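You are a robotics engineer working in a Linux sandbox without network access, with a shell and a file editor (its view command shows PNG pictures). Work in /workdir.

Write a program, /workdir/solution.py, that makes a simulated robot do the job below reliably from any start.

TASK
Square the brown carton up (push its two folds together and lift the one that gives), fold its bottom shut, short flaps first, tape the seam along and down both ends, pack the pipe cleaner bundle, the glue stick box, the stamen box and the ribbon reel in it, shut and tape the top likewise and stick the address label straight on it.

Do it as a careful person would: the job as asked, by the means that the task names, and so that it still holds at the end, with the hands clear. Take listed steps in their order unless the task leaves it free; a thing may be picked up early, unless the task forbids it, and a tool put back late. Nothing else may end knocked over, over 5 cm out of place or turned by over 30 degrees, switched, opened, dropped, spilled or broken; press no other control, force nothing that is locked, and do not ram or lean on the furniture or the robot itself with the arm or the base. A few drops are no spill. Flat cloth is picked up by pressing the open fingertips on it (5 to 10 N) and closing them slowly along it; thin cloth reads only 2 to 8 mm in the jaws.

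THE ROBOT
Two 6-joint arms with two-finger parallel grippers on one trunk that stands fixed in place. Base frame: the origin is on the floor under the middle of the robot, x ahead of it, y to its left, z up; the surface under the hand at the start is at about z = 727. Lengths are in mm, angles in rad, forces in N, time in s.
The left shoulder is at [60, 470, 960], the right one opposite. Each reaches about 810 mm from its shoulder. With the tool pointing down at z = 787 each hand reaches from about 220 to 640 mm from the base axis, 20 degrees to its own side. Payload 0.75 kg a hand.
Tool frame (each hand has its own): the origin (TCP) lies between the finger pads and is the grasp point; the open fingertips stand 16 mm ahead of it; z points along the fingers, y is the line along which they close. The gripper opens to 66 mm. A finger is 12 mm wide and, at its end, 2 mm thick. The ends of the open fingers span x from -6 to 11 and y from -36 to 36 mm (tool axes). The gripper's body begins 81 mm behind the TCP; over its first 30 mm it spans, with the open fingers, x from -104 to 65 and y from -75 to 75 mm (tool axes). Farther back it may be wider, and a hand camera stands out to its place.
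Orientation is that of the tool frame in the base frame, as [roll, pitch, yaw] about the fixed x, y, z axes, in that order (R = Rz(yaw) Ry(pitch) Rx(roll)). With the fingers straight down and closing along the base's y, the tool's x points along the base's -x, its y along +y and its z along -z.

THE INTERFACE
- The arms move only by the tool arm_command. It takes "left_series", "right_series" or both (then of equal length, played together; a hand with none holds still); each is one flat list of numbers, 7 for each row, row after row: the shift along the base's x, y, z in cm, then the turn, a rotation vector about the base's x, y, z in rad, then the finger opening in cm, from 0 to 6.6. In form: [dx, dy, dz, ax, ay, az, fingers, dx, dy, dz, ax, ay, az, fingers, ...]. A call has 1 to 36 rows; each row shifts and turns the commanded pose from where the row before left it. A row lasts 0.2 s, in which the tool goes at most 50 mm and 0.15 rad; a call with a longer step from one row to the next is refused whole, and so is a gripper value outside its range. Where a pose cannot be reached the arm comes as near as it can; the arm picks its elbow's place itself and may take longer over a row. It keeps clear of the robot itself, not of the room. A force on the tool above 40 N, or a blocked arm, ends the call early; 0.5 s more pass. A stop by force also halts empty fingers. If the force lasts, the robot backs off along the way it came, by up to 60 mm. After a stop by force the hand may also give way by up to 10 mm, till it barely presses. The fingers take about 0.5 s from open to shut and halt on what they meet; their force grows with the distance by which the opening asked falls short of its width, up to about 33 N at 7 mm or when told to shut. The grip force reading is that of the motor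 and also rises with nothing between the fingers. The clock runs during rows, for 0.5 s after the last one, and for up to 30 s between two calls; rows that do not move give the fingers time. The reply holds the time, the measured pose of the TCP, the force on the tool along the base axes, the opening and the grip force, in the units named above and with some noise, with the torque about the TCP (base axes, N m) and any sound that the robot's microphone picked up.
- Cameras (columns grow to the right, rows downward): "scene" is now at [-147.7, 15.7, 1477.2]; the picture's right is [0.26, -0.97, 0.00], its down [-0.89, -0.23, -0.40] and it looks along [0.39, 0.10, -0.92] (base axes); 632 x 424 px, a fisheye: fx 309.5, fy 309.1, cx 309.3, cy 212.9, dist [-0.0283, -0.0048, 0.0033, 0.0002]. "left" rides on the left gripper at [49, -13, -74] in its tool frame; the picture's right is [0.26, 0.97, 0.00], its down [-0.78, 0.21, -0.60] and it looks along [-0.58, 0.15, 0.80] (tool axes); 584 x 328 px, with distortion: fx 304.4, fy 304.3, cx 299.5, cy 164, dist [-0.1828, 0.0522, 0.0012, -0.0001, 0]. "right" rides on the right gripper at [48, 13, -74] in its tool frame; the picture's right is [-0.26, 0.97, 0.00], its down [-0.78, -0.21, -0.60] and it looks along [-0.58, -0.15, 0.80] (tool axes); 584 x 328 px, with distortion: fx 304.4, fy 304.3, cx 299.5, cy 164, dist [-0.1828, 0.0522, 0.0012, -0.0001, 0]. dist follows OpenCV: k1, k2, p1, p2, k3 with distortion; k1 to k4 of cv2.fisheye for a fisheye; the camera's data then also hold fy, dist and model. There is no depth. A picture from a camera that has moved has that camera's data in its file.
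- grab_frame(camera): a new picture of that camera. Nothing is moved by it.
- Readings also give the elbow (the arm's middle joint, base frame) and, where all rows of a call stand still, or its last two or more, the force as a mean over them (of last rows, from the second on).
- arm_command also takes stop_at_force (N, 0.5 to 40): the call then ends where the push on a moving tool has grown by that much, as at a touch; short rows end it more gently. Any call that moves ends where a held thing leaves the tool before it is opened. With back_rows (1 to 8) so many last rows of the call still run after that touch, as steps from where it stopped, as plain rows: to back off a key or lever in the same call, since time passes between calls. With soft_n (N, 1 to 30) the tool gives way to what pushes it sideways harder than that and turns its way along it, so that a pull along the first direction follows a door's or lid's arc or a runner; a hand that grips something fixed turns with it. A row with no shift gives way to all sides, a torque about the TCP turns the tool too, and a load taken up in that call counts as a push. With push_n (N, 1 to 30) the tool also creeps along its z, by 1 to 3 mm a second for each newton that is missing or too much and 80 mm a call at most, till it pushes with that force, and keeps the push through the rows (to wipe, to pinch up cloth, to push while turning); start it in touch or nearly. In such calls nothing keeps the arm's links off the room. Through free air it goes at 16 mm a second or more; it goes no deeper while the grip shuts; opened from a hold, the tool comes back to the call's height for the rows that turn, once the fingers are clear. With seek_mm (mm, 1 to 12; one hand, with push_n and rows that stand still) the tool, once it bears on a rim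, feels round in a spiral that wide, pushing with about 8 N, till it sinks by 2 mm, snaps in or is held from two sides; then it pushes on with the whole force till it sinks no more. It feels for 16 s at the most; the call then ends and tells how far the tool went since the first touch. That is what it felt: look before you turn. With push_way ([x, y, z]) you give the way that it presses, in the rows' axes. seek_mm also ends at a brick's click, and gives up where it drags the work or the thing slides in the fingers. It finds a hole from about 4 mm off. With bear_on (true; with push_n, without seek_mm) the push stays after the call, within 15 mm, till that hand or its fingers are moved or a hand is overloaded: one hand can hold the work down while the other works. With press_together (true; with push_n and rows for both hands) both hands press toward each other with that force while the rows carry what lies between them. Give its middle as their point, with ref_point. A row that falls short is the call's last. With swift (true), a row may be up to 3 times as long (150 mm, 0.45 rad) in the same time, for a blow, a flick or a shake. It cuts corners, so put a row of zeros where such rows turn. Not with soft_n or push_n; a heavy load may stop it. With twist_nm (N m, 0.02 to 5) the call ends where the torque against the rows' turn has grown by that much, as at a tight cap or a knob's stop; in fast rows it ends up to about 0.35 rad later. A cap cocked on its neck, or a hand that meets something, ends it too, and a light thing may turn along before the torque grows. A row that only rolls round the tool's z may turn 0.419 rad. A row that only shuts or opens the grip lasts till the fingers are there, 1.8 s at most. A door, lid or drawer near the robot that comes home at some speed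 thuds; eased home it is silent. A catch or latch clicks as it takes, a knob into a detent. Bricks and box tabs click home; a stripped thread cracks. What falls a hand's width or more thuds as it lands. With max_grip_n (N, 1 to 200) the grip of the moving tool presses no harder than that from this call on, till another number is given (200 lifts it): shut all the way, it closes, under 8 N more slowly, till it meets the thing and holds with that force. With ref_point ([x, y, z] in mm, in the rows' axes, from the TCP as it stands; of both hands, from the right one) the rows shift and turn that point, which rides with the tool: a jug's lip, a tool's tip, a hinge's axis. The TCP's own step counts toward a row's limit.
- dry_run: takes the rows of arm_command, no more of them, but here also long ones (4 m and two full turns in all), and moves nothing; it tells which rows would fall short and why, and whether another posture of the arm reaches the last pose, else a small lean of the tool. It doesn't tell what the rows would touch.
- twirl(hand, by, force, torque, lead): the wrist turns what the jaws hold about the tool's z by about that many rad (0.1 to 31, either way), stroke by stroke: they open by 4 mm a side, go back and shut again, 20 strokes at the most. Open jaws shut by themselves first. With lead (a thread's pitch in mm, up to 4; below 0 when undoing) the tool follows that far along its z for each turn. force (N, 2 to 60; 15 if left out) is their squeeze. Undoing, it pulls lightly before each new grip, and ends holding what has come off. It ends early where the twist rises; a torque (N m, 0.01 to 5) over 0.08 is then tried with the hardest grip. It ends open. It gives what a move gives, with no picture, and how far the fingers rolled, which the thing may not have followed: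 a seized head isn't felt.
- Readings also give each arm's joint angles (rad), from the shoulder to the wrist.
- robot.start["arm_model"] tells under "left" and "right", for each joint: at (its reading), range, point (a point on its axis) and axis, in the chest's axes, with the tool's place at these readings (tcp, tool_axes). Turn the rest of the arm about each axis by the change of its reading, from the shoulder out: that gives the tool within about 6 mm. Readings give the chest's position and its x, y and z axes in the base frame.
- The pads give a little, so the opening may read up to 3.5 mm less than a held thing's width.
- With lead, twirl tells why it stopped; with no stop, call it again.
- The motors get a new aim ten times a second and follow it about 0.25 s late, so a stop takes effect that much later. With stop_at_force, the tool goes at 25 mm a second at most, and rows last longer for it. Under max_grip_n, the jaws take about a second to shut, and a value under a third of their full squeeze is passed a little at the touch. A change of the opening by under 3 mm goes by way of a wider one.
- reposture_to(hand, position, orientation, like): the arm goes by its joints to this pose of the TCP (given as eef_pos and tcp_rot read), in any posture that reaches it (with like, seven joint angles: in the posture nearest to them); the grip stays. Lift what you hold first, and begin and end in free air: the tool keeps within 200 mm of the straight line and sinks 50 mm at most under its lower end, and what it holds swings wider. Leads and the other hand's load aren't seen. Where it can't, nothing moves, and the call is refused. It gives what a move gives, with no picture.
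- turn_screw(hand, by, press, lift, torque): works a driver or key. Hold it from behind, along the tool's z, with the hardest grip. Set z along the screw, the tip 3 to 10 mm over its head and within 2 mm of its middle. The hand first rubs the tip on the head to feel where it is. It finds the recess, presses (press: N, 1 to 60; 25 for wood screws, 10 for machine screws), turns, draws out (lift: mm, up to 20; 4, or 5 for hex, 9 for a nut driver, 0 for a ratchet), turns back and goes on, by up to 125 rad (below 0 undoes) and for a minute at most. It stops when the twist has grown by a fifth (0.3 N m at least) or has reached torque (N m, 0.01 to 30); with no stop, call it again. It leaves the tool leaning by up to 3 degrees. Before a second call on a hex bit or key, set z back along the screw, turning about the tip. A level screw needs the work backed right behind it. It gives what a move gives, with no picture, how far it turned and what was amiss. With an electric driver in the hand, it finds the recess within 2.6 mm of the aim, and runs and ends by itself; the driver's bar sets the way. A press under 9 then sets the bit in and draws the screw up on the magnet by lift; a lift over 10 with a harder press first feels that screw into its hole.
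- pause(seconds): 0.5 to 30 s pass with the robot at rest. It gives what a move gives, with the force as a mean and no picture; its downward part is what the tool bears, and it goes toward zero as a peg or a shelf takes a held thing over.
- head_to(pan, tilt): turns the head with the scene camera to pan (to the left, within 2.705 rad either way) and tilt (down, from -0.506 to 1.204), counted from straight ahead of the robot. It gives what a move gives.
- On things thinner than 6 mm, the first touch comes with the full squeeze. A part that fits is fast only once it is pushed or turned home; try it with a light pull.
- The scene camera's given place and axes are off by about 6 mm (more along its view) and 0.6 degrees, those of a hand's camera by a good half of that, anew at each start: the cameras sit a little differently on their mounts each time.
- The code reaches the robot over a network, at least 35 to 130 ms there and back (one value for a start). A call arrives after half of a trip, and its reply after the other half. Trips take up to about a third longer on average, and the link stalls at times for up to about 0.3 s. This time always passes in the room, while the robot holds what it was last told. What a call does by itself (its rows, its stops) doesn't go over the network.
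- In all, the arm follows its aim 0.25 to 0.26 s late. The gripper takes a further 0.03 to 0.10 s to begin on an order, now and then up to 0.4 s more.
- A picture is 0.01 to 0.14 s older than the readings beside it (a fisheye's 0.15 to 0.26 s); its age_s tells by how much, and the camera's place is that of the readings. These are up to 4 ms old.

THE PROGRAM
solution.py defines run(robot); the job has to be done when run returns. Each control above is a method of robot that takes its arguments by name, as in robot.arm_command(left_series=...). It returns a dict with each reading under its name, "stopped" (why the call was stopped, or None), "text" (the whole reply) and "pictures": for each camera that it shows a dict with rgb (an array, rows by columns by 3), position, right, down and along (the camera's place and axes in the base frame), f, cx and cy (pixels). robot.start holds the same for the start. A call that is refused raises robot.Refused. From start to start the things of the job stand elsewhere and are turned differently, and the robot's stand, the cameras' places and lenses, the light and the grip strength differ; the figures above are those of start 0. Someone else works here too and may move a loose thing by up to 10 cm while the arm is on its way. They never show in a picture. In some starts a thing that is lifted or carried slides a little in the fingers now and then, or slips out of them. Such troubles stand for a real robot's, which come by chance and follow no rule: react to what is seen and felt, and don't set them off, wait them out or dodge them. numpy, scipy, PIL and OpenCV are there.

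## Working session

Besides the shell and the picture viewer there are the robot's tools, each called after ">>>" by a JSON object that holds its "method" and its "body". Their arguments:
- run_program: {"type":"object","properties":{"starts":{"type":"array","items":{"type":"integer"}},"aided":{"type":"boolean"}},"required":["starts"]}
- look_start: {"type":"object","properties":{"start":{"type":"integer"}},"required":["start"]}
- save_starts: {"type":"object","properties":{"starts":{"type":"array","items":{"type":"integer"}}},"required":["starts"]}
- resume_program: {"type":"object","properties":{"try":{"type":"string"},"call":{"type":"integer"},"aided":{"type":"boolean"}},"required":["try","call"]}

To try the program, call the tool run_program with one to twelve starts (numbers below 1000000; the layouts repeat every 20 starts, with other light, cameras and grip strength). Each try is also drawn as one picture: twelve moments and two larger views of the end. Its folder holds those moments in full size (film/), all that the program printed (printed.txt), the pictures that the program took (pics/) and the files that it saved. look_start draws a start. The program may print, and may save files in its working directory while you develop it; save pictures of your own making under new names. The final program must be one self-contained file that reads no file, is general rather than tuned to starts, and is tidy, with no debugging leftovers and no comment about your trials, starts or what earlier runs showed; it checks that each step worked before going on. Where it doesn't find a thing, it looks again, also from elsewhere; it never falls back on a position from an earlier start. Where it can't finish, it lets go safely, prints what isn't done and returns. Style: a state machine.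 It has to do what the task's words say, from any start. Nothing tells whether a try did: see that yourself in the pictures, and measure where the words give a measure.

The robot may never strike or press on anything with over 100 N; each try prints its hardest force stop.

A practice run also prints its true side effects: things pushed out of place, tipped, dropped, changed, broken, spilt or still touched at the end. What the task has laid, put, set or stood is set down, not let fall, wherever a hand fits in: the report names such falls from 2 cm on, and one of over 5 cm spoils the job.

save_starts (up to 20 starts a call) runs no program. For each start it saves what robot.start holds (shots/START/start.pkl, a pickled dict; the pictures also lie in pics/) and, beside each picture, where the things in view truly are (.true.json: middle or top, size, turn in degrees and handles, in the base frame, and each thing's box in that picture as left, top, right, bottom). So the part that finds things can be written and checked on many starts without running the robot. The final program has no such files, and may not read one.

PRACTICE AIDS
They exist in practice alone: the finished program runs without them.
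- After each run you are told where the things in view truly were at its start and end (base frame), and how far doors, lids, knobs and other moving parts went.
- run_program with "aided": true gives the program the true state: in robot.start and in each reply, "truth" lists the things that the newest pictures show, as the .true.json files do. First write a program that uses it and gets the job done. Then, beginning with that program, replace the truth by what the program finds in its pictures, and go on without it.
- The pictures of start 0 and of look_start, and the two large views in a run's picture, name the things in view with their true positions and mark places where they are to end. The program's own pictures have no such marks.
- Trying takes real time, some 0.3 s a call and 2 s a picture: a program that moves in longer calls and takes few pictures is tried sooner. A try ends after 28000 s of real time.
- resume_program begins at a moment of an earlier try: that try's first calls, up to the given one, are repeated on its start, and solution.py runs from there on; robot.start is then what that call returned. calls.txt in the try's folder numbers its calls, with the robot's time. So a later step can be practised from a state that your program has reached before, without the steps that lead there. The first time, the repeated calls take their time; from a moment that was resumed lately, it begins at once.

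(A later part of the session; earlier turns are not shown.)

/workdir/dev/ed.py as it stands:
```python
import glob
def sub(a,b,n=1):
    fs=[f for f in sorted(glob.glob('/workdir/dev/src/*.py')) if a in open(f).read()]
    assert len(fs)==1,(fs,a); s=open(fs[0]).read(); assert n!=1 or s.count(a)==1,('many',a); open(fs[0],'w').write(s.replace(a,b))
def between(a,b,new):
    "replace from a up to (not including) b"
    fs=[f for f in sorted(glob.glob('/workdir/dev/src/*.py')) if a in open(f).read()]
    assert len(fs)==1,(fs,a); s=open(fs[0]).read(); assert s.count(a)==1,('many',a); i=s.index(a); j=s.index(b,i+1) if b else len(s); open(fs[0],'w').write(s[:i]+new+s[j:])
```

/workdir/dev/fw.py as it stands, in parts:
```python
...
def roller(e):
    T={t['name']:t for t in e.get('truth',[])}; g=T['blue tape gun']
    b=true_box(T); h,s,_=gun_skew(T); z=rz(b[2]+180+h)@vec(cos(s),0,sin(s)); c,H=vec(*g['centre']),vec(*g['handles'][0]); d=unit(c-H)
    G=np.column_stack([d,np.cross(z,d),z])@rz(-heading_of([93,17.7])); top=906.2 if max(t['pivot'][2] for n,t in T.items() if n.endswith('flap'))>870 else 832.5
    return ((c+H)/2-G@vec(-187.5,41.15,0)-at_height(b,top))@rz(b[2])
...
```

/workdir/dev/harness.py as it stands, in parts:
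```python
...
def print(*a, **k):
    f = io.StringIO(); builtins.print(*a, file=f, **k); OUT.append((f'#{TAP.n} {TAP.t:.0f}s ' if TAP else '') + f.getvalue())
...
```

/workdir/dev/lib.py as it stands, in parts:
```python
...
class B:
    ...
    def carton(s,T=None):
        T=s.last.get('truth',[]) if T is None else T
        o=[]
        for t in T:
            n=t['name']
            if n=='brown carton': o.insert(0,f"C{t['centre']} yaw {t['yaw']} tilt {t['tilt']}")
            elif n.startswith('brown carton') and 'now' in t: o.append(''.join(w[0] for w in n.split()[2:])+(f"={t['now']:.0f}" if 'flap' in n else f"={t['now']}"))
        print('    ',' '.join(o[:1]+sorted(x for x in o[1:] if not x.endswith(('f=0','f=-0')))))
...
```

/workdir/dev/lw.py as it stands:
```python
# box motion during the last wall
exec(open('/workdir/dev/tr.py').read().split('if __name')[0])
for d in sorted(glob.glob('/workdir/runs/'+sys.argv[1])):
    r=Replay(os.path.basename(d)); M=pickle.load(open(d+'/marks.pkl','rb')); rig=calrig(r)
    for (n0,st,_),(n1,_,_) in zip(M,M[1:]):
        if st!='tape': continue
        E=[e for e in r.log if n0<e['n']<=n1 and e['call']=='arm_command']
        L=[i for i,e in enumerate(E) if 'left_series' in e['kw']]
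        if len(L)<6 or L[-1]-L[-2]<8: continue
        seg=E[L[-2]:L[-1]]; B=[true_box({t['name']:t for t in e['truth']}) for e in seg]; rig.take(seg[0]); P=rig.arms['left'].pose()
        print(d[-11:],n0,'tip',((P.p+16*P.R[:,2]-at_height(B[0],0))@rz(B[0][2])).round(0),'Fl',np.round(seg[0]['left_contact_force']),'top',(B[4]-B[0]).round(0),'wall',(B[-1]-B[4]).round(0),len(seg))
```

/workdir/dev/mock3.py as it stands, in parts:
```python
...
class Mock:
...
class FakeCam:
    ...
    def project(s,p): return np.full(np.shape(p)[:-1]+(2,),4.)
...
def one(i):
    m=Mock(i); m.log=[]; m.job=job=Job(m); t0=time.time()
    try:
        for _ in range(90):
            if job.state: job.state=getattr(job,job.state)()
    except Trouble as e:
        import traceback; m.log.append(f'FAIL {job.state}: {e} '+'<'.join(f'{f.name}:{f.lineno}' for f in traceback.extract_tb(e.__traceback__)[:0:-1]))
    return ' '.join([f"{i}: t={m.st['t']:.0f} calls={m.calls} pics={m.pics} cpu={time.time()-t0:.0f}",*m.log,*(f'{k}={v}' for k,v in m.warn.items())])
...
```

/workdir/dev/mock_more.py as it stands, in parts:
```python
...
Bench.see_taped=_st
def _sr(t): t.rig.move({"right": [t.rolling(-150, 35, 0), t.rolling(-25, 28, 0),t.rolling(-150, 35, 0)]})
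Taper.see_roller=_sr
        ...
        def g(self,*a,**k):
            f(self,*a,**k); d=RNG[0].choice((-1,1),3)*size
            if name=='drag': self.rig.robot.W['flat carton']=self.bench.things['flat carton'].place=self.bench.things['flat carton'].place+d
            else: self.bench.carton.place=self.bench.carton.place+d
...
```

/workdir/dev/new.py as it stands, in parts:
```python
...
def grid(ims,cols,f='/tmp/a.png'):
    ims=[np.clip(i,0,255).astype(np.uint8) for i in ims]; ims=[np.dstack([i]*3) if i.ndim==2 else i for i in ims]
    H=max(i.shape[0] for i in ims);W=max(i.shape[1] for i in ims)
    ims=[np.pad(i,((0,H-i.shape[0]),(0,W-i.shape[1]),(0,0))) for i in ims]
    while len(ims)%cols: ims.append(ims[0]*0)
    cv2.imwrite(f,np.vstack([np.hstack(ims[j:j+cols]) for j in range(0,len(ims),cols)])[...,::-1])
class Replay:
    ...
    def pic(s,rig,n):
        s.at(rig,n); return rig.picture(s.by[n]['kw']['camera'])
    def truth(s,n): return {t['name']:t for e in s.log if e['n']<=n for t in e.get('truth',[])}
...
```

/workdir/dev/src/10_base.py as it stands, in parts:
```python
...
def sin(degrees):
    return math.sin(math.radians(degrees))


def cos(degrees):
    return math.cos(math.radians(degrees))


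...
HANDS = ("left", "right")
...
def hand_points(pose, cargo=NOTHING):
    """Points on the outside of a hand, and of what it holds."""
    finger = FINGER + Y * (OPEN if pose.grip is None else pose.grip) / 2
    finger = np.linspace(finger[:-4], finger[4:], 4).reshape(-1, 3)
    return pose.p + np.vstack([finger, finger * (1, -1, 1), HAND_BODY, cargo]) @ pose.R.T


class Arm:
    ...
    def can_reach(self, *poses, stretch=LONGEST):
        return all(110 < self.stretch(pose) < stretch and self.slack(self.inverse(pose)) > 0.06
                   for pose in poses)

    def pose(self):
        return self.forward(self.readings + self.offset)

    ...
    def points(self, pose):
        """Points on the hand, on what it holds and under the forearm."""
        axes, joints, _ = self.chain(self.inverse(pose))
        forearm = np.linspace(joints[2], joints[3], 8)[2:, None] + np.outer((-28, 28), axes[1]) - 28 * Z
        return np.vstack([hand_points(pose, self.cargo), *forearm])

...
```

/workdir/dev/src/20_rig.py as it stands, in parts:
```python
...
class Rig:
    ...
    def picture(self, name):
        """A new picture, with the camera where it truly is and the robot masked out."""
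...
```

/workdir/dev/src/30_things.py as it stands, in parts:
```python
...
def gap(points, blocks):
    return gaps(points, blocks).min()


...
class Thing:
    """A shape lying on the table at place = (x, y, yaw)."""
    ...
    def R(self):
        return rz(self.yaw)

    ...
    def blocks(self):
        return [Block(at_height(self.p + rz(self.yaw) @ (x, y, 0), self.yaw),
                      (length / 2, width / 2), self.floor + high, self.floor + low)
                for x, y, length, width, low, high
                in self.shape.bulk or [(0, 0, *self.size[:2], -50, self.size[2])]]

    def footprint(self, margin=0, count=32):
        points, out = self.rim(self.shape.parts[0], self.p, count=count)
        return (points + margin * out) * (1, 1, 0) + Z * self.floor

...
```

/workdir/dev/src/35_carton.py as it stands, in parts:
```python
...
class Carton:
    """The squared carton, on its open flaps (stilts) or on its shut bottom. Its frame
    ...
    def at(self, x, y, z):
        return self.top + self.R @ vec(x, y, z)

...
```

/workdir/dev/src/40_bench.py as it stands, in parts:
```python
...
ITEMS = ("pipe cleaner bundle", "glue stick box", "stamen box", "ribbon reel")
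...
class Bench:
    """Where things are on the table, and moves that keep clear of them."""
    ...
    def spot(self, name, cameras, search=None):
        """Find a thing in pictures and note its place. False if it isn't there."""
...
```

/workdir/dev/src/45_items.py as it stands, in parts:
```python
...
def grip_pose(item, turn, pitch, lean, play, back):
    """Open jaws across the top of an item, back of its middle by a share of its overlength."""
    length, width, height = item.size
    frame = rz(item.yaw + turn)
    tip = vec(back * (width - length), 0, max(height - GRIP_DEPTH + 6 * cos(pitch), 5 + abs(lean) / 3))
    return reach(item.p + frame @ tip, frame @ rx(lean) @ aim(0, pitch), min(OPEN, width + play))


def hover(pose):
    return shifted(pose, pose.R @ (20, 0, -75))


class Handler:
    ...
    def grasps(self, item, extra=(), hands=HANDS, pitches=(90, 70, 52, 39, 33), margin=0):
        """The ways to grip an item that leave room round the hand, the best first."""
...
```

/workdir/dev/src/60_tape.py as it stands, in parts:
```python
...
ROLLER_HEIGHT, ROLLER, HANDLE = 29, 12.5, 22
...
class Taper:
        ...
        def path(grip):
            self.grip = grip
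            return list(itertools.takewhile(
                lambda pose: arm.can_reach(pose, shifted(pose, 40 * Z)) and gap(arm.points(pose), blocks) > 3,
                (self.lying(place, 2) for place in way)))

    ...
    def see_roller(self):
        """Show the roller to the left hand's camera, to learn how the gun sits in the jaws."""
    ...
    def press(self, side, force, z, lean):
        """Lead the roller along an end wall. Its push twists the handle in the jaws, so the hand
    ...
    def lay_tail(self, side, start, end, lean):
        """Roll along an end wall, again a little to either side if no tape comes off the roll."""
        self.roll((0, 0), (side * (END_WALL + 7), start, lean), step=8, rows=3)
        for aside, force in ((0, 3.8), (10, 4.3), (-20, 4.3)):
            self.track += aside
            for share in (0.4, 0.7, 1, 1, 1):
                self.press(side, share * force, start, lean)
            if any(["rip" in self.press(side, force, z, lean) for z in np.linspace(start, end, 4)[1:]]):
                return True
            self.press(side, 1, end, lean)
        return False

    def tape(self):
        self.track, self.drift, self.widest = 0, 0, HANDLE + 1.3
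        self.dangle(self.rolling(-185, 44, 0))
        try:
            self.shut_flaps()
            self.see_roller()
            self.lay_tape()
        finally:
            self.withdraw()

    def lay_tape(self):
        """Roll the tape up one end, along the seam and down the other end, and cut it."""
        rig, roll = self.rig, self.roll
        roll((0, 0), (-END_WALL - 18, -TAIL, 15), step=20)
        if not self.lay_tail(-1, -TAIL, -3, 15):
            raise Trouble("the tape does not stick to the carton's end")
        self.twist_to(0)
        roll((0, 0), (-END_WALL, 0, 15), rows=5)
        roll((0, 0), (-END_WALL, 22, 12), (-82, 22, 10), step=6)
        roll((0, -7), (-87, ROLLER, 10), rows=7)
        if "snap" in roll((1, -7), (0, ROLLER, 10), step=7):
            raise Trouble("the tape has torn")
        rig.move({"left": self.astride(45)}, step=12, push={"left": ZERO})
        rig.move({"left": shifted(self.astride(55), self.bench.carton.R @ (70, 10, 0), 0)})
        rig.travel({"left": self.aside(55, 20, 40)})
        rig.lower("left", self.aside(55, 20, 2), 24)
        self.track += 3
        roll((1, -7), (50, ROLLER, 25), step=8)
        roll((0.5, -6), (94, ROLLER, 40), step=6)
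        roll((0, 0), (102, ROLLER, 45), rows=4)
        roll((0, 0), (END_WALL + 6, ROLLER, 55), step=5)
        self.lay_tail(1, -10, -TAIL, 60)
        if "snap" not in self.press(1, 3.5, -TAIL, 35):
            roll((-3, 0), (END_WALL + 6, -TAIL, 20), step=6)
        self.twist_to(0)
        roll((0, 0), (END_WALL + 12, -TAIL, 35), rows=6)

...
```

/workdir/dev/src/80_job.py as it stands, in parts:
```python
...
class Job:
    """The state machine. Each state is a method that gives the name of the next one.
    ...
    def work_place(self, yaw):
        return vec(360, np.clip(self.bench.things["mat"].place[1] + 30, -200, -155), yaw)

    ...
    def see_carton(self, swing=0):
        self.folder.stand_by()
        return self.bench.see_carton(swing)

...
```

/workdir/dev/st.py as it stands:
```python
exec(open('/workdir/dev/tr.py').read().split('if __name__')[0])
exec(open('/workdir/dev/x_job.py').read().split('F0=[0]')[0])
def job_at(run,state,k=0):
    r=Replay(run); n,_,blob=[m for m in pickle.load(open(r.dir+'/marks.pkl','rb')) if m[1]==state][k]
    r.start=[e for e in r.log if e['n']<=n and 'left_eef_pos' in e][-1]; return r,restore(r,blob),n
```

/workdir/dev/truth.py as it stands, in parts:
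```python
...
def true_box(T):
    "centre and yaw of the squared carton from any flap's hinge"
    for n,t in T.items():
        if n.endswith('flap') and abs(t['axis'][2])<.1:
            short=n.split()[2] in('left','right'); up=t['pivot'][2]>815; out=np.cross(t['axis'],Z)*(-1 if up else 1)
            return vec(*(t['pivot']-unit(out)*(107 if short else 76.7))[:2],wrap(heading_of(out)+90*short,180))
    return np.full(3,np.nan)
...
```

```bash
cd /workdir/dev; cat > fx.py <<'EOF'
exec(open('/workdir/dev/fw.py').read().split("if __name")[0])
for d in sorted(glob.glob('/workdir/runs/'+sys.argv[1])):
    L=open(d+'/out.txt').read().splitlines(); r=Replay(os.path.basename(d))
    for i,l in enumerate(L):
        if '  grip [' not in l: continue
        rows=[]
        for x in itertools.takewhile(lambda x:'==' not in x,L[i+1:]):
            if 'roller [' in x:
                e=r.by[int(x.split()[0][1:])]; m=np.array(re.search(r'roller \[([^]]*)\]',x).group(1).split(),float)
                try: rows.append((*roller(e),m[0],e['right_grip_width']))
                except KeyError: pass
        A=np.array(rows); f=lambda a:f"{a[0]:3.0f}/{a[0]-a[3]:3.0f}@{a[4]-22:.1f}"
        F=A[(A[:,1]<-112)&(A[:,1]>-126)&(A[:,2]<0)]; T=A[(abs(A[:,1])<97)&(A[:,2]<16)]; W=A[(A[:,1]>112)&(A[:,1]<132)&(A[:,2]<0)]
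        if len(F)>2 and len(T)>3 and len(W)>6: print(d[-11:].strip('/'),'F',f(F[0]),f(F[min(6,len(F)-1)]),'T',f(T[0]),f(T[1]),f(T[-1]),'L',f(W[1]),f(W[5]),f(W[-2]))
EOF
python3 fx.py '05[48]_*'
```

```text
054_start14 F   5/  4@-0.2   2/  2@0.0 T  -2/  3@-0.2  -0/  3@-0.2   5/  1@-0.2 L   2/ -0@0.0  -7/-15@3.1  -5/-16@3.2
054_start15 F  10/  8@-0.2  11/ 12@-0.2 T   8/ 11@-0.2   4/  7@-0.2   2/ -2@-0.2 L   1/ -2@-0.2  -1/ -3@0.0   1/ -2@0.2
054_start4 F   7/  5@-0.2   9/ 10@0.0 T   3/  8@0.0   1/  4@-0.2   3/ -1@-0.2 L   1/ -2@0.0   2/ -1@0.0   3/  1@0.0
054_start4 F  -1/ -1@-0.2   1/  2@0.0 T  -7/  2@-0.2  -3/ -0@-0.2   4/  1@-0.2 L   3/  1@-0.2   4/  0@0.2   4/  1@0.2
054_start8 F   2/  1@-0.2   3/  4@-0.1 T  -4/  1@-0.1   0/  1@-0.1   1/ -1@-0.2 L   2/  1@-0.1   4/  0@0.3   2/ -0@0.4
054_start8 F   7/  4@-0.2   6/ 10@-0.1 T   5/  9@-0.1   3/  5@-0.1   6/  2@-0.1 L   4/  3@-0.1   6/  2@-0.1   6/  2@0.1
058_start0 F  11/  9@-0.1  15/ 15@-0.1 T   8/ 12@-0.1   7/  9@-0.1   4/ -1@-0.1 L   3/ -0@-0.1  -0/ -4@1.5  -3/ -6@1.7
058_start1 F  12/  9@0.0  15/ 15@0.4 T  10/ 10@0.0  -4/  1@0.0  -2/ -5@0.0 L  -4/ -5@0.0  -6/-13@2.5  -6/-15@2.8
058_start11 F   5/  5@-0.2   9/ 11@0.1 T   3/  7@-0.2  -0/  2@-0.2   2/ -1@-0.2 L  -0/ -2@-0.2   2/ -1@0.7  -5/ -8@1.3
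058_start12 F   5/  3@-0.2   4/  5@-0.2 T  -1/  4@-0.2   1/  4@-0.2   3/ -1@-0.2 L  -1/ -2@-0.2  -0/ -4@1.5  -2/ -6@1.5
058_start15 F   8/  7@-0.2  13/ 12@-0.2 T   6/  9@-0.2   1/  5@-0.2  -2/ -3@-0.2 L  -1/ -3@-0.2   0/ -4@0.6  -3/ -7@1.4
058_start18 F   5/  4@-0.2   4/  8@-0.1 T  -1/  5@-0.1   0/  4@-0.1   6/  2@-0.1 L   5/  1@-0.1  -0/ -2@0.6  -3/ -5@1.1
058_start2 F  11/ 10@-0.1  19/ 18@0.9 T  19/ 22@-0.1  17/ 20@-0.1  10/  7@0.1 L  10/  7@0.6   8/ -3@3.4  10/ -4@4.1
058_start2 F  20/ 19@-0.1  26/ 27@0.7 T  20/ 29@-0.1  10/ 21@-0.1  -3/  4@0.2 L  -1/  5@0.4 -10/-11@3.4  -7/-12@3.8
058_start3 F  14/ 13@0.0  19/ 20@0.6 T  18/ 20@0.0  10/ 14@0.0   5/  3@0.0 L   6/  3@0.0  -0/-10@3.2   2/ -8@3.5
058_start3 F  20/ 19@0.0  24/ 24@0.9 T  14/ 25@0.0  10/ 21@0.0  -3/  5@0.3 L  -1/  6@0.3  -4/ -5@3.8  -3/ -8@3.8
058_start6 F  11/ 10@-0.1  12/ 12@0.2 T  11/ 13@-0.1   4/  6@-0.1   3/  1@-0.1 L   3/  1@-0.1  -4/-10@2.3  -1/ -9@2.3
058_start7 F  15/ 14@-0.2  22/ 22@0.4 T  21/ 23@-0.2  13/ 16@-0.2   6/  2@-0.2 L   5/  3@0.1   0/ -9@3.1   0/-13@3.5
058_start7 F   3/  2@-0.2  13/ 12@1.2 T   8/ 12@-0.2  10/ 13@-0.2   7/  6@-0.2 L   7/  6@0.3   3/ -7@3.2   4/ -8@3.3
058_start9 F   2/  1@-0.2   2/  2@-0.1 T  -3/  2@-0.1   0/  2@-0.2   2/ -1@-0.2 L  -0/ -2@-0.1   1/ -4@0.4  -4/ -7@1.2
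```

```bash
cd /workdir/dev; cat > g1.py <<'EOF'
exec(open('/workdir/dev/st.py').read())
exec(open('/workdir/dev/fw.py').read().split("if __name")[0].split('\n',2)[2])
ims=[]
for run,i in (('058_start2',0),('058_start2',1),('058_start3',0),('058_start7',0),('058_start7',1),('058_start9',0)):
    r,job,n=job_at(run,'tape',i); ks=[f for f,c in r.frames if n<f<n+12]
    r.at(job.rig,ks[0]); job.bench.see_carton(swing=8); c=job.bench.carton
    r.at(job.rig,ks[1]); job.rig.move=lambda *a,**k:None; job.taper.see_roller(); cam=r.pic(job.rig,ks[1]); im=cam.rgb.copy()
    b=Carton(true_box(r.truth(ks[1])),c.stilts); a=job.rig.arms['right']; P=a.pose(); own=P.p+P.R@a.tip
    for cc,col in ((c,(0,255,0)),(b,(255,0,0))):
        for y in range(-107,80,12): cv2.circle(im,tuple(cam.project(cc.at(0,y,1.75)).astype(int)),1,col,-1)
    cv2.circle(im,tuple(cam.project(own).astype(int)),2,(0,0,255),-1)
    print(run,'box',c.place-b.place,'own in model',(own-c.top)@c.R,'own in true',(own-b.top)@b.R,'true',roller(r.by[ks[1]-1]))
    ims.append(im[:260,160:460])
grid(ims,3)
EOF
python3 g1.py
```

```text
058_start2 box [ 3.3 -2.7 -0.4] own in model [ 15.7 -26.6  37.1] own in true [ 15.8 -31.   37.1] true [ 26.6 -25.7  36.3]
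058_start2 box [3.3 3.3 0.6] own in model [ 14.3 -26.5  36.9] own in true [ 19.2 -26.5  36.9] true [ 28.8 -22.1  35.4]
058_start3 box [4.4 3.2 2.7] own in model [ 18.7 -27.7  41.7] own in true [ 25.4 -27.6  41.7] true [ 29.9 -24.5  40.3]
058_start7 box [-4.7  1.1  0.2] own in model [ 10.7 -27.4  37.7] own in true [  8.4 -23.2  37.7] true [ 22.4 -27.7  35.7]
058_start7 box [-4.5  0.   0.6] own in model [ 10.4 -24.8  36.7] own in true [  7.4 -21.5  36.7] true [  9.  -25.2  34.2]
058_start9 box [3.5 1.5 0.1] own in model [  8.5 -26.1  39.4] own in true [ 12.1 -27.5  39.4] true [ 10.8 -27.7  36.7]
```

View /tmp/a.png

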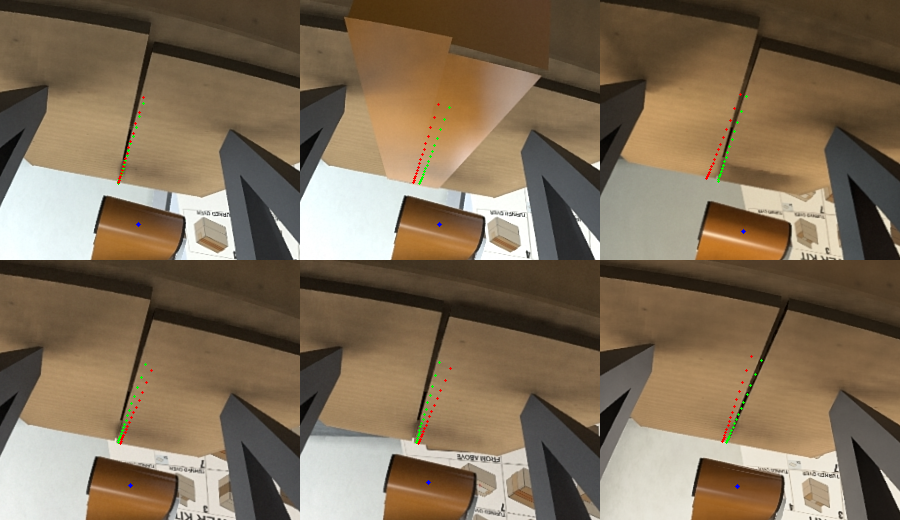

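```bash
cd /workdir/dev; for a in "2 196 204" "3 138 146" "7 159 167" "9 191 199"; do set -- $a; awk -v a=$2 -v b=$3 '{n=substr($1,2)+0} n>=a && n<=b && /roller/' ../runs/058_start$1/out.txt | sed 's/ [0-9]*s  *roller//; s/true \[[^]]*\]//; s/  */ /g; s/\. / /g'; echo; done
```

```text
#196 [ 0.4 -131.6 -51.4] miss [ 4.5 -3.3 1.6] F [ 5 -3 -4.] box [-3.3 2.7 0.4]
#197 [ 1.1 -120.4 -50.6] miss [5.5 0.9 2.4] F [ 6 -4 -2.] box [-3.3 2.7 0.4]
#198 [ 0.5 -119.8 -50.4] miss [5.7 1.5 2.6] F [ 4 -4 -5.] box [-3.3 2.7 0.4]
#199 [ -1.1 -117.9 -51.7] miss [4.4 3.4 1.3] F [ 3 -6 -3.] box [-3.3 2.7 0.4]
#200 [ -2.2 -120.3 -51.1] miss [2.5 1 1.9] F [-1 -4 -4.] box [-3.3 2.7 0.4]
#201 [ -0.8 -119.5 -51.5] miss [2.4 1.8 1.5] F [-4 -4 -6.] box [-3.3 2.7 0.4]
#202 [ -1.6 -118.8 -39.8] miss [ 1 2.4 -3.5] F [ 0 -4 -8.] box [-3.3 2.7 0.4]
#203 [ 0.2 -116.9 -20.5] miss [ 1.7 4.3 -0.8] F [ 0 -5 -7.] box [-3.3 2.7 0.4]
#204 [ 0.1 -120.9 -4 ] miss [ 1.7 0.4 -1 ] F [ 2 -5 -8.] box [-3.3 2.7 0.4]

#138 [ 1.7 -132.3 -50.2] miss [ 4.7 -4.1 2.8] F [ 5 -2 -3.] box [-5.4 -3.2 -2.7]
#139 [ 0.5 -122.5 -50.9] miss [ 4.7 -1.2 2.1] F [ 5 -4 -4.] box [-5.4 -3.2 -2.7]
#140 [ 1 -120.7 -50.6] miss [5.6 0.5 2.4] F [ 5 -5 -4.] box [-5.4 -3.2 -2.7]
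#141 [ -0.7 -118.2 -50.7] miss [4.6 3 2.3] F [ 4 -5 -3.] box [-5.4 -3.2 -2.7]
#142 [ -1.4 -120.2 -50.8] miss [3.5 1.1 2.2] F [ 5 -6 -2.] box [-5.4 -3.2 -2.7]
#143 [ -1.4 -119.2 -50.9] miss [2.5 2 2.1] F [-2 -4 -4.] box [-5.4 -3.2 -2.7]
#144 [ -2.4 -118.4 -37.6] miss [ 0.5 2.8 -1.3] F [ 1 -4 -8.] box [-5.4 -3.2 -2.7]
#145 [ -0.8 -118.7 -20.6] miss [ 0.5 2.5 -1 ] F [ 1 -5 -7.] box [-5.4 -3.2 -2.7]
#146 [ -0.2 -118.6 -3.7] miss [ 0.5 2.6 -0.7] F [ 0 -5 -6.] box [-5.4 -3.2 -2.7]

#159 [ -0.1 -131.8 -51 ] miss [ 4.3 -3.6 2 ] F [ 5 -3 -4.] box [ 4.7 -1.1 -0.2]
#160 [ 0.6 -119.8 -51.6] miss [4.9 1.5 1.4] F [ 5 -4 -3.] box [ 4.7 -1.1 -0.2]
#161 [ 0.6 -121 -51 ] miss [5.4 0.2 2 ] F [ 5 -5 -3.] box [ 4.7 -1.1 -0.2]
#162 [ -1.8 -119.3 -51.4] miss [3.4 2 1.6] F [ 4 -6 -3.] box [ 4.7 -1.1 -0.2]
#163 [ -2 -121.2 -51.1] miss [1.9 0 1.9] F [ 0 -4 -5.] box [ 4.7 -1.1 -0.2]
#164 [ -1.9 -119.9 -51.3] miss [0.7 1.4 1.7] F [-4 -3 -5.] box [ 4.7 -1.1 -0.2]
#165 [ -0.1 -117.6 -38.7] miss [ 1.1 3.6 -2.3] F [-1 -5 -8.] box [ 4.7 -1.1 -0.2]
#166 [ -0.9 -119.3 -22.3] miss [ 0.3 2 -2.7] F [ 1 -6 -7.] box [ 4.7 -1.1 -0.2]
#167 [ 0.3 -117.8 -5.2] miss [ 0.9 3.5 -2.2] F [ 3 -5 -7.] box [ 4.7 -1.1 -0.2]

#191 [ 2.2 -131.6 -50.7] miss [ 6.3 -3.3 2.3] F [ 6 -3 -3.] box [-3.5 -1.5 -0.1]
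#192 [ 0.3 -119.7 -50.5] miss [6 1.6 2.5] F [ 4 -3 -5.] box [-3.5 -1.5 -0.1]
#193 [ -0.7 -122.7 -49.7] miss [ 5.1 -1.5 3.3] F [ 3 -4 -4.] box [-3.5 -1.5 -0.1]
#194 [ -2 -119.9 -50.5] miss [3.4 1.3 2.5] F [ 0 -5 -4.] box [-3.5 -1.5 -0.1]
#195 [ -2.8 -120.2 -50.9] miss [1.1 1 2.1] F [-4 -3 -4.] box [-3.5 -1.5 -0.1]
#196 [ -0.2 -121.8 -50.6] miss [ 1.8 -0.6 2.4] F [-5 -3 -5.] box [-3.5 -1.5 -0.1]
#197 [ -0 -119.9 -36.4] miss [ 1.8 1.3 -0 ] F [ 1 -5 -8.] box [-3.5 -1.5 -0.1]
#198 [ -0.3 -121.3 -20 ] miss [ 1.5 -0.1 -0.3] F [ 1 -4 -7.] box [-3.5 -1.5 -0.1]
#199 [ 0.3 -120.6 -2.5] miss [1.9 0.7 0.5] F [ 2 -4 -6.] box [-3.5 -1.5 -0.1]
```

```bash
cd /workdir/dev; python3 - <<'EOF'
exec(open('ed.py').read())
sub('''            self.track += aside
''','''            self.track += side * aside
''')
sub('''            if any(["rip" in self.press(side, force, z, lean) for z in np.linspace(start, end, 4)[1:]]):
                return True''','''            rips = ["rip" in self.press(side, force, z, lean) for z in np.linspace(start, end, 4)[1:]]
            if any(rips if side > 0 else rips[:2]):
                return True''')
sub('self.track, self.drift, self.widest = 0, 0, HANDLE + 1.3','self.track, self.drift, self.widest = -7, 0, HANDLE + 1.3')
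sub('self.track += 3\n','self.track += 9\n')
EOF
cat src/30_things.py | sed -n 1,110p; cat > g1.py <<'EOF'
exec(open('/workdir/dev/st.py').read())
r,job,n=job_at('058_start12','pack',-1)
k=[f for f,c in r.frames if f>n][0]; cam=r.pic(job.rig,k); b=job.bench
print({k:t.place for k,t in b.things.items()})
item=b.things['ribbon reel']; B=b.blocks(item.name)
for hand in HANDS:
  arm=job.rig.arms[hand]
  for pitch in (52,45,39,33,25,18):
    o=[]
    for turn in range(0,360,15):
        p=grip_pose(item,turn,pitch,0,12,0)
        if arm.can_reach(p,hover(p)):
            P=np.vstack([arm.points(p),hand_points(hover(p))]); g=[gap(P,[x]) for x in B]; o.append((turn,int(np.argmin(g)),round(min(g))))
    print(hand,pitch,o)
for i,x in enumerate(B[9:]): print(i+9,x)
grid([cv2.resize(cam.rgb[40:300,100:480],None,fx=2,fy=2)],1)
EOF
python3 g1.py
```

```text
# ----------------------------------------------------- things on the table

TABLE, MAT = 725.0, 727.0
Part = namedtuple("Part", "outline low high colours")
# period is the turn that leaves a shape the same. bulk lists the room that it takes, as
# (x, y, length, width, low, high), where that is more than its first part.
Shape = namedtuple("Shape", "parts period bulk", defaults=(None,))
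Block = namedtuple("Block", "place half top bottom", defaults=(0,))


def gaps(points, blocks):
    """Each point's distance from the nearest of the blocks; below zero inside one."""
    least = np.full(len(points), math.inf)
    for place, half, top, bottom in blocks:
        local = (points - at_height(place, (top + bottom) / 2)) @ rz(place[2])
        beyond = abs(local) - (*half, (top - bottom) / 2)
        least = np.minimum(least, np.linalg.norm(np.maximum(beyond, 0), axis=1)
                           + np.minimum(beyond.max(1), 0))
    return least


def gap(points, blocks):
    return gaps(points, blocks).min()


def oblong(length, width, x=0.0, y=0.0):
    return np.array([(1, -1), (1, 1), (-1, 1), (-1, -1)]) * (length / 2, width / 2) + (x, y)


def disc(radius, x=0.0, y=0.0):
    return np.array([(x + radius * cos(a), y + radius * sin(a)) for a in range(0, 360, 12)])


FLAT_CARTON = np.array([(126, -177.5), (126, 30), (126, 177), (-126, 177), (-126, 30), (-126, -177.5)])
# The gun's origin is its roller and its x runs from the handle to the roller.
SHAPES = {
    "mat": Shape([Part(oblong(350, 420), 0.5, 2, "slate pale")], 180),
    "flat carton": Shape([Part(FLAT_CARTON, 3.5, (15, 8, 11, 8, 15, 15), "brown orange")], 180),
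    "pipe cleaner bundle": Shape([Part(oblong(137, 36), 3, 25, "lilac pink white")], 180),
    "glue stick box": Shape([Part(oblong(105, 34), 1, 18, "blue pale white")], 180),
    "stamen box": Shape([Part(oblong(48, 48), 1, 28, "pink lilac white")], 90),
    "ribbon reel": Shape([Part(disc(24), 2, 26, "red pink")], 0),
    "label": Shape([Part(oblong(90, 62), 75, 75.5, "white")], 180, 
                   [(38, 0, 120, 120, -50, 76), (-33, 0, 24, 62, 62, 76)]),
    "tape gun": Shape([Part(disc(37, -103.3, 59.6), 54, 54, "blue pale slate"),
                       Part(oblong(130, 20, -228, 31.4), 14, 42, "blue pale slate")], 360,
                      [(-103, 56, 104, 114, -50, 59), (-20, 15, 66, 60, -50, 59), (-226, 32, 136, 24, -50, 47)]),
}


class Thing:
    """A shape lying on the table at place = (x, y, yaw)."""

    def __init__(self, name, place=(0, 0, 0), floor=TABLE):
        self.name, self.shape = name, SHAPES[name]
        self.place, self.floor = vec(*place), floor
        self.score = 0.0

    @property
    def p(self):
        return at_height(self.place, self.floor)

    @property
    def yaw(self):
        return self.place[2]

    @property
    def R(self):
        return rz(self.yaw)

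    @property
    def radius(self):
        return max(np.linalg.norm(part.outline, axis=1).max() for part in self.shape.parts)

    @property
    def size(self):
        part = self.shape.parts[0]
        return vec(*np.ptp(part.outline, axis=0), np.max(part.high))

    def blocks(self):
        return [Block(at_height(self.p + rz(self.yaw) @ (x, y, 0), self.yaw),
                      (length / 2, width / 2), self.floor + high, self.floor + low)
                for x, y, length, width, low, high
                in self.shape.bulk or [(0, 0, *self.size[:2], -50, self.size[2])]]

    def footprint(self, margin=0, count=32):
        points, out = self.rim(self.shape.parts[0], self.p, count=count)
        return (points + margin * out) * (1, 1, 0) + Z * self.floor

    def rim(self, part, eye, places=None, count=48):
        """Points on a part's silhouette as seen from an eye, and their outward
        directions, for one place or an array of places."""
        places = self.place if places is None else places
        corners = part.outline @ (1, 1j)
        sides = np.roll(corners, -1) - corners
        ends = np.cumsum(abs(sides))
        along = (np.arange(count) + 0.5) / count * ends[-1]
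        k = np.searchsorted(ends, along)
        turn = np.exp(1j * np.radians(places[..., 2:]))
        ways = sides[k] / abs(sides[k]) * turn
        points = ((corners[k] + sides[k]) * turn - (ends[k] - along) * ways
                  + places[..., :1] + 1j * places[..., 1:2])
        facing = ((eye[0] + 1j * eye[1] - points) / ways).imag < 0
        z = self.floor + np.where(facing, part.low, np.broadcast_to(part.high, len(sides))[k])
        return np.stack([points.real, points.imag, z], -1), np.stack([ways.imag, -ways.real, 0 * z], -1)

    def match(self, camera, places, margin):
        """Up to 1, for a silhouette that has the thing's colours just inside it and
        not just outside. What is hidden counts neither way."""Traceback (most recent call last):
  File "/workdir/dev/g1.py", line 3, in <module>
    k=[f for f,c in r.frames if f>n][0]; cam=r.pic(job.rig,k); b=job.bench
      ~~~~~~~~~~~~~~~~~~~~~~~~~~~~~~^^^
IndexError: list index out of range
```

View /tmp/a.png

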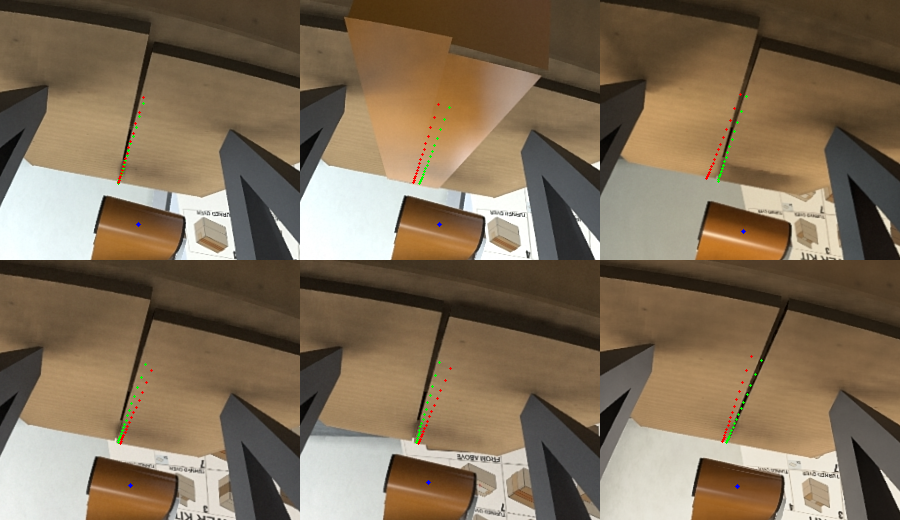

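```bash
cd /workdir/dev; sed -i "s/'pack',-1/'pack',-2/" g1.py; python3 g1.py
```

```text
{'mat': array([ 461.3, -229.1,    0.1]), 'label': array([524.9, 146. ,  -3.4]), 'ribbon reel': array([654.3,  49.5,  68.8]), 'tape gun': array([ 677.7, -572.9,   12.3])}
left 52 []
left 45 [(255, 14, -42)]
left 39 [(240, 14, -37), (255, 14, -43), (270, 14, -30)]
left 33 [(240, 14, -44), (270, 14, -35)]
left 25 [(240, 14, -45), (270, 14, -47)]
left 18 []
right 52 []
right 45 []
right 39 []
right 33 []
right 25 []
right 18 []
9 Block(place=array([ 741.3, -229.1,    0.1]), half=(50, 260), top=830, bottom=0)
10 Block(place=array([ 811.3, -229.1,    0.1]), half=(50, 260), top=990, bottom=0)
11 Block(place=array([424.3, 390.9,   0.1]), half=(128, 152), top=757, bottom=0)
12 Block(place=array([ 349. , -201.1,    2.8]), half=array([ 80.2, 110.5]), top=np.float64(909.7040074399417), bottom=0)
13 Block(place=array([ 349. , -201.1,    2.8]), half=array([144.2, 110.5]), top=np.float64(882.7804645313337), bottom=0)
14 Block(place=array([562.9, 143.8,  -3.4]), half=(60.0, 60.0), top=801.0, bottom=675.0)
15 Block(place=array([492. , 148. ,  -3.4]), half=(12.0, 31.0), top=801.0, bottom=787.0)
16 Block(place=array([ 565.2, -540.2,   12.3]), half=(52.0, 57.0), top=784.0, bottom=675.0)
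17 Block(place=array([ 655. , -562.5,   12.3]), half=(33.0, 30.0), top=784.0, bottom=675.0)
18 Block(place=array([ 450.1, -589.9,   12.3]), half=(68.0, 12.0), top=772.0, bottom=675.0)
```

View /tmp/a.png

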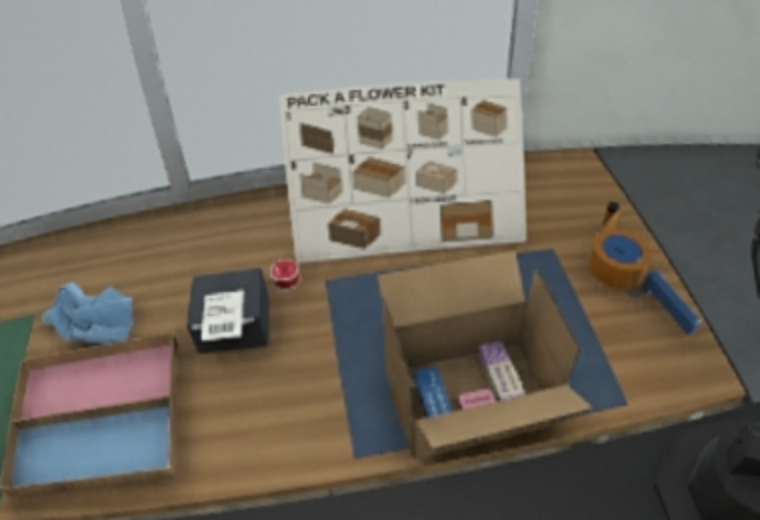

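```bash
cd /workdir/dev; cat > g2.py <<'EOF'
exec(open('/workdir/dev/mock3.py').read().split("def one(")[0])
def case(i):
    m=Mock(i); m.log=[]; m.job=job=Job(m); b=job.bench; g=np.random.default_rng(i)
    for n in ('mat','label','tape gun',*ITEMS): b.spot(n,None)
    b.carton=Carton(job.work_place(3),False,dict(near=-48,far=-48)); out=[];tot=0
    for n in ITEMS:
        it=b.things[n]
        for k in range(10):
            a=g.uniform(0,360); d=g.uniform(50,100); t=Thing(n,it.place+(d*cos(a),d*sin(a),g.uniform(-20,20)))
            if gap(t.footprint(),b.blocks(n))<10 or t.footprint()[:,0].min()<150: continue
            tot+=1
            if not any(job.handler.grasps(t)): out.append((i,n[:4],*t.place.astype(int).tolist()))
        del b.things[n]
    return tot,out
if __name__=='__main__':
    import multiprocessing as mp
    R=mp.Pool(2).map(case,range(20)); print(sum(r[0] for r in R),[o for r in R for o in r[1]])
EOF
OMP_NUM_THREADS=1 python3 g2.py
```

```text
338 [(0, 'pipe', 288, -50, -7), (0, 'pipe', 262, -55, 12), (6, 'glue', 409, -20, -97), (7, 'glue', 260, -41, -5), (10, 'pipe', 421, -47, -1), (12, 'ribb', 602, -52, 6), (12, 'ribb', 587, -26, -8), (12, 'ribb', 577, -58, -12), (13, 'pipe', 433, -30, 13), (17, 'pipe', 355, -46, 0), (17, 'glue', 305, -47, 6), (18, 'glue', 364, -42, -1), (18, 'glue', 383, -52, 3), (19, 'pipe', 482, 8, -173)]
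```

```bash
cd /workdir/dev
cat >> mock_more.py <<'EOF'
def _sc(b,swing=0):
    if swing==26 and b.carton.flaps['near']==-30: b.carton.flaps.update(near=-48,far=-48)
    return b.rig.picture('scene')
Bench.see_carton=_sc
EOF
sed -i 's/-150, 35, 0/-150, 44, 0/g; s/-25, 28, 0/-25, 44, 0/' mock_more.py; PERT=1 bash mk | cut -c1-200; ./bld fails=5 tmax=1700 roll=1
```

```text
0: t=1051 ..... pick68:r-plat=1.4 withdraw265:r-leaf=-8.3
1: t=1011 ...
2: t=1072 ..... pick77:l-plat=-18.7 carry188:r-leaf=-7.1
3: t=998 ...
4: t=1104 ....... carry185:r-tape=-3.8 carry187:r-tape=-3.9 carry188:r-tape=-2.5 carry176:r-tape=-0.6
5: t=1099 ......... pick68:r-pipe=-0.2 pick68:r-plat=0.6 pick69:r-plat=0.6
6: t=1021 ...... pick68:l-labe=1.0 shift114:l-labe=0.1
7: t=1011 .... pick68:r-stam=1.1
8: t=1050 ....
9: t=1102 ..........
10: t=1162 ..............
11: t=1064 .....
12: t=1011 ....
13: t=1016 .... square136:l-pipe=0.6 square140:l-pipe=-2.1 square141:l-pipe=1.3 peel294:l-leaf=0.9
14: t=978 .. peel294:l-leaf=0.8 peel295:l-leaf=0.8
15: t=1010 .... carry188:r-tape=0.4
16: t=1035 ......
17: t=1032 ....
18: t=995 ....
19: t=1003 .... carry187:r-tape=0.4 carry188:r-tape=-2.3 carry176:r-tape=1.7
```

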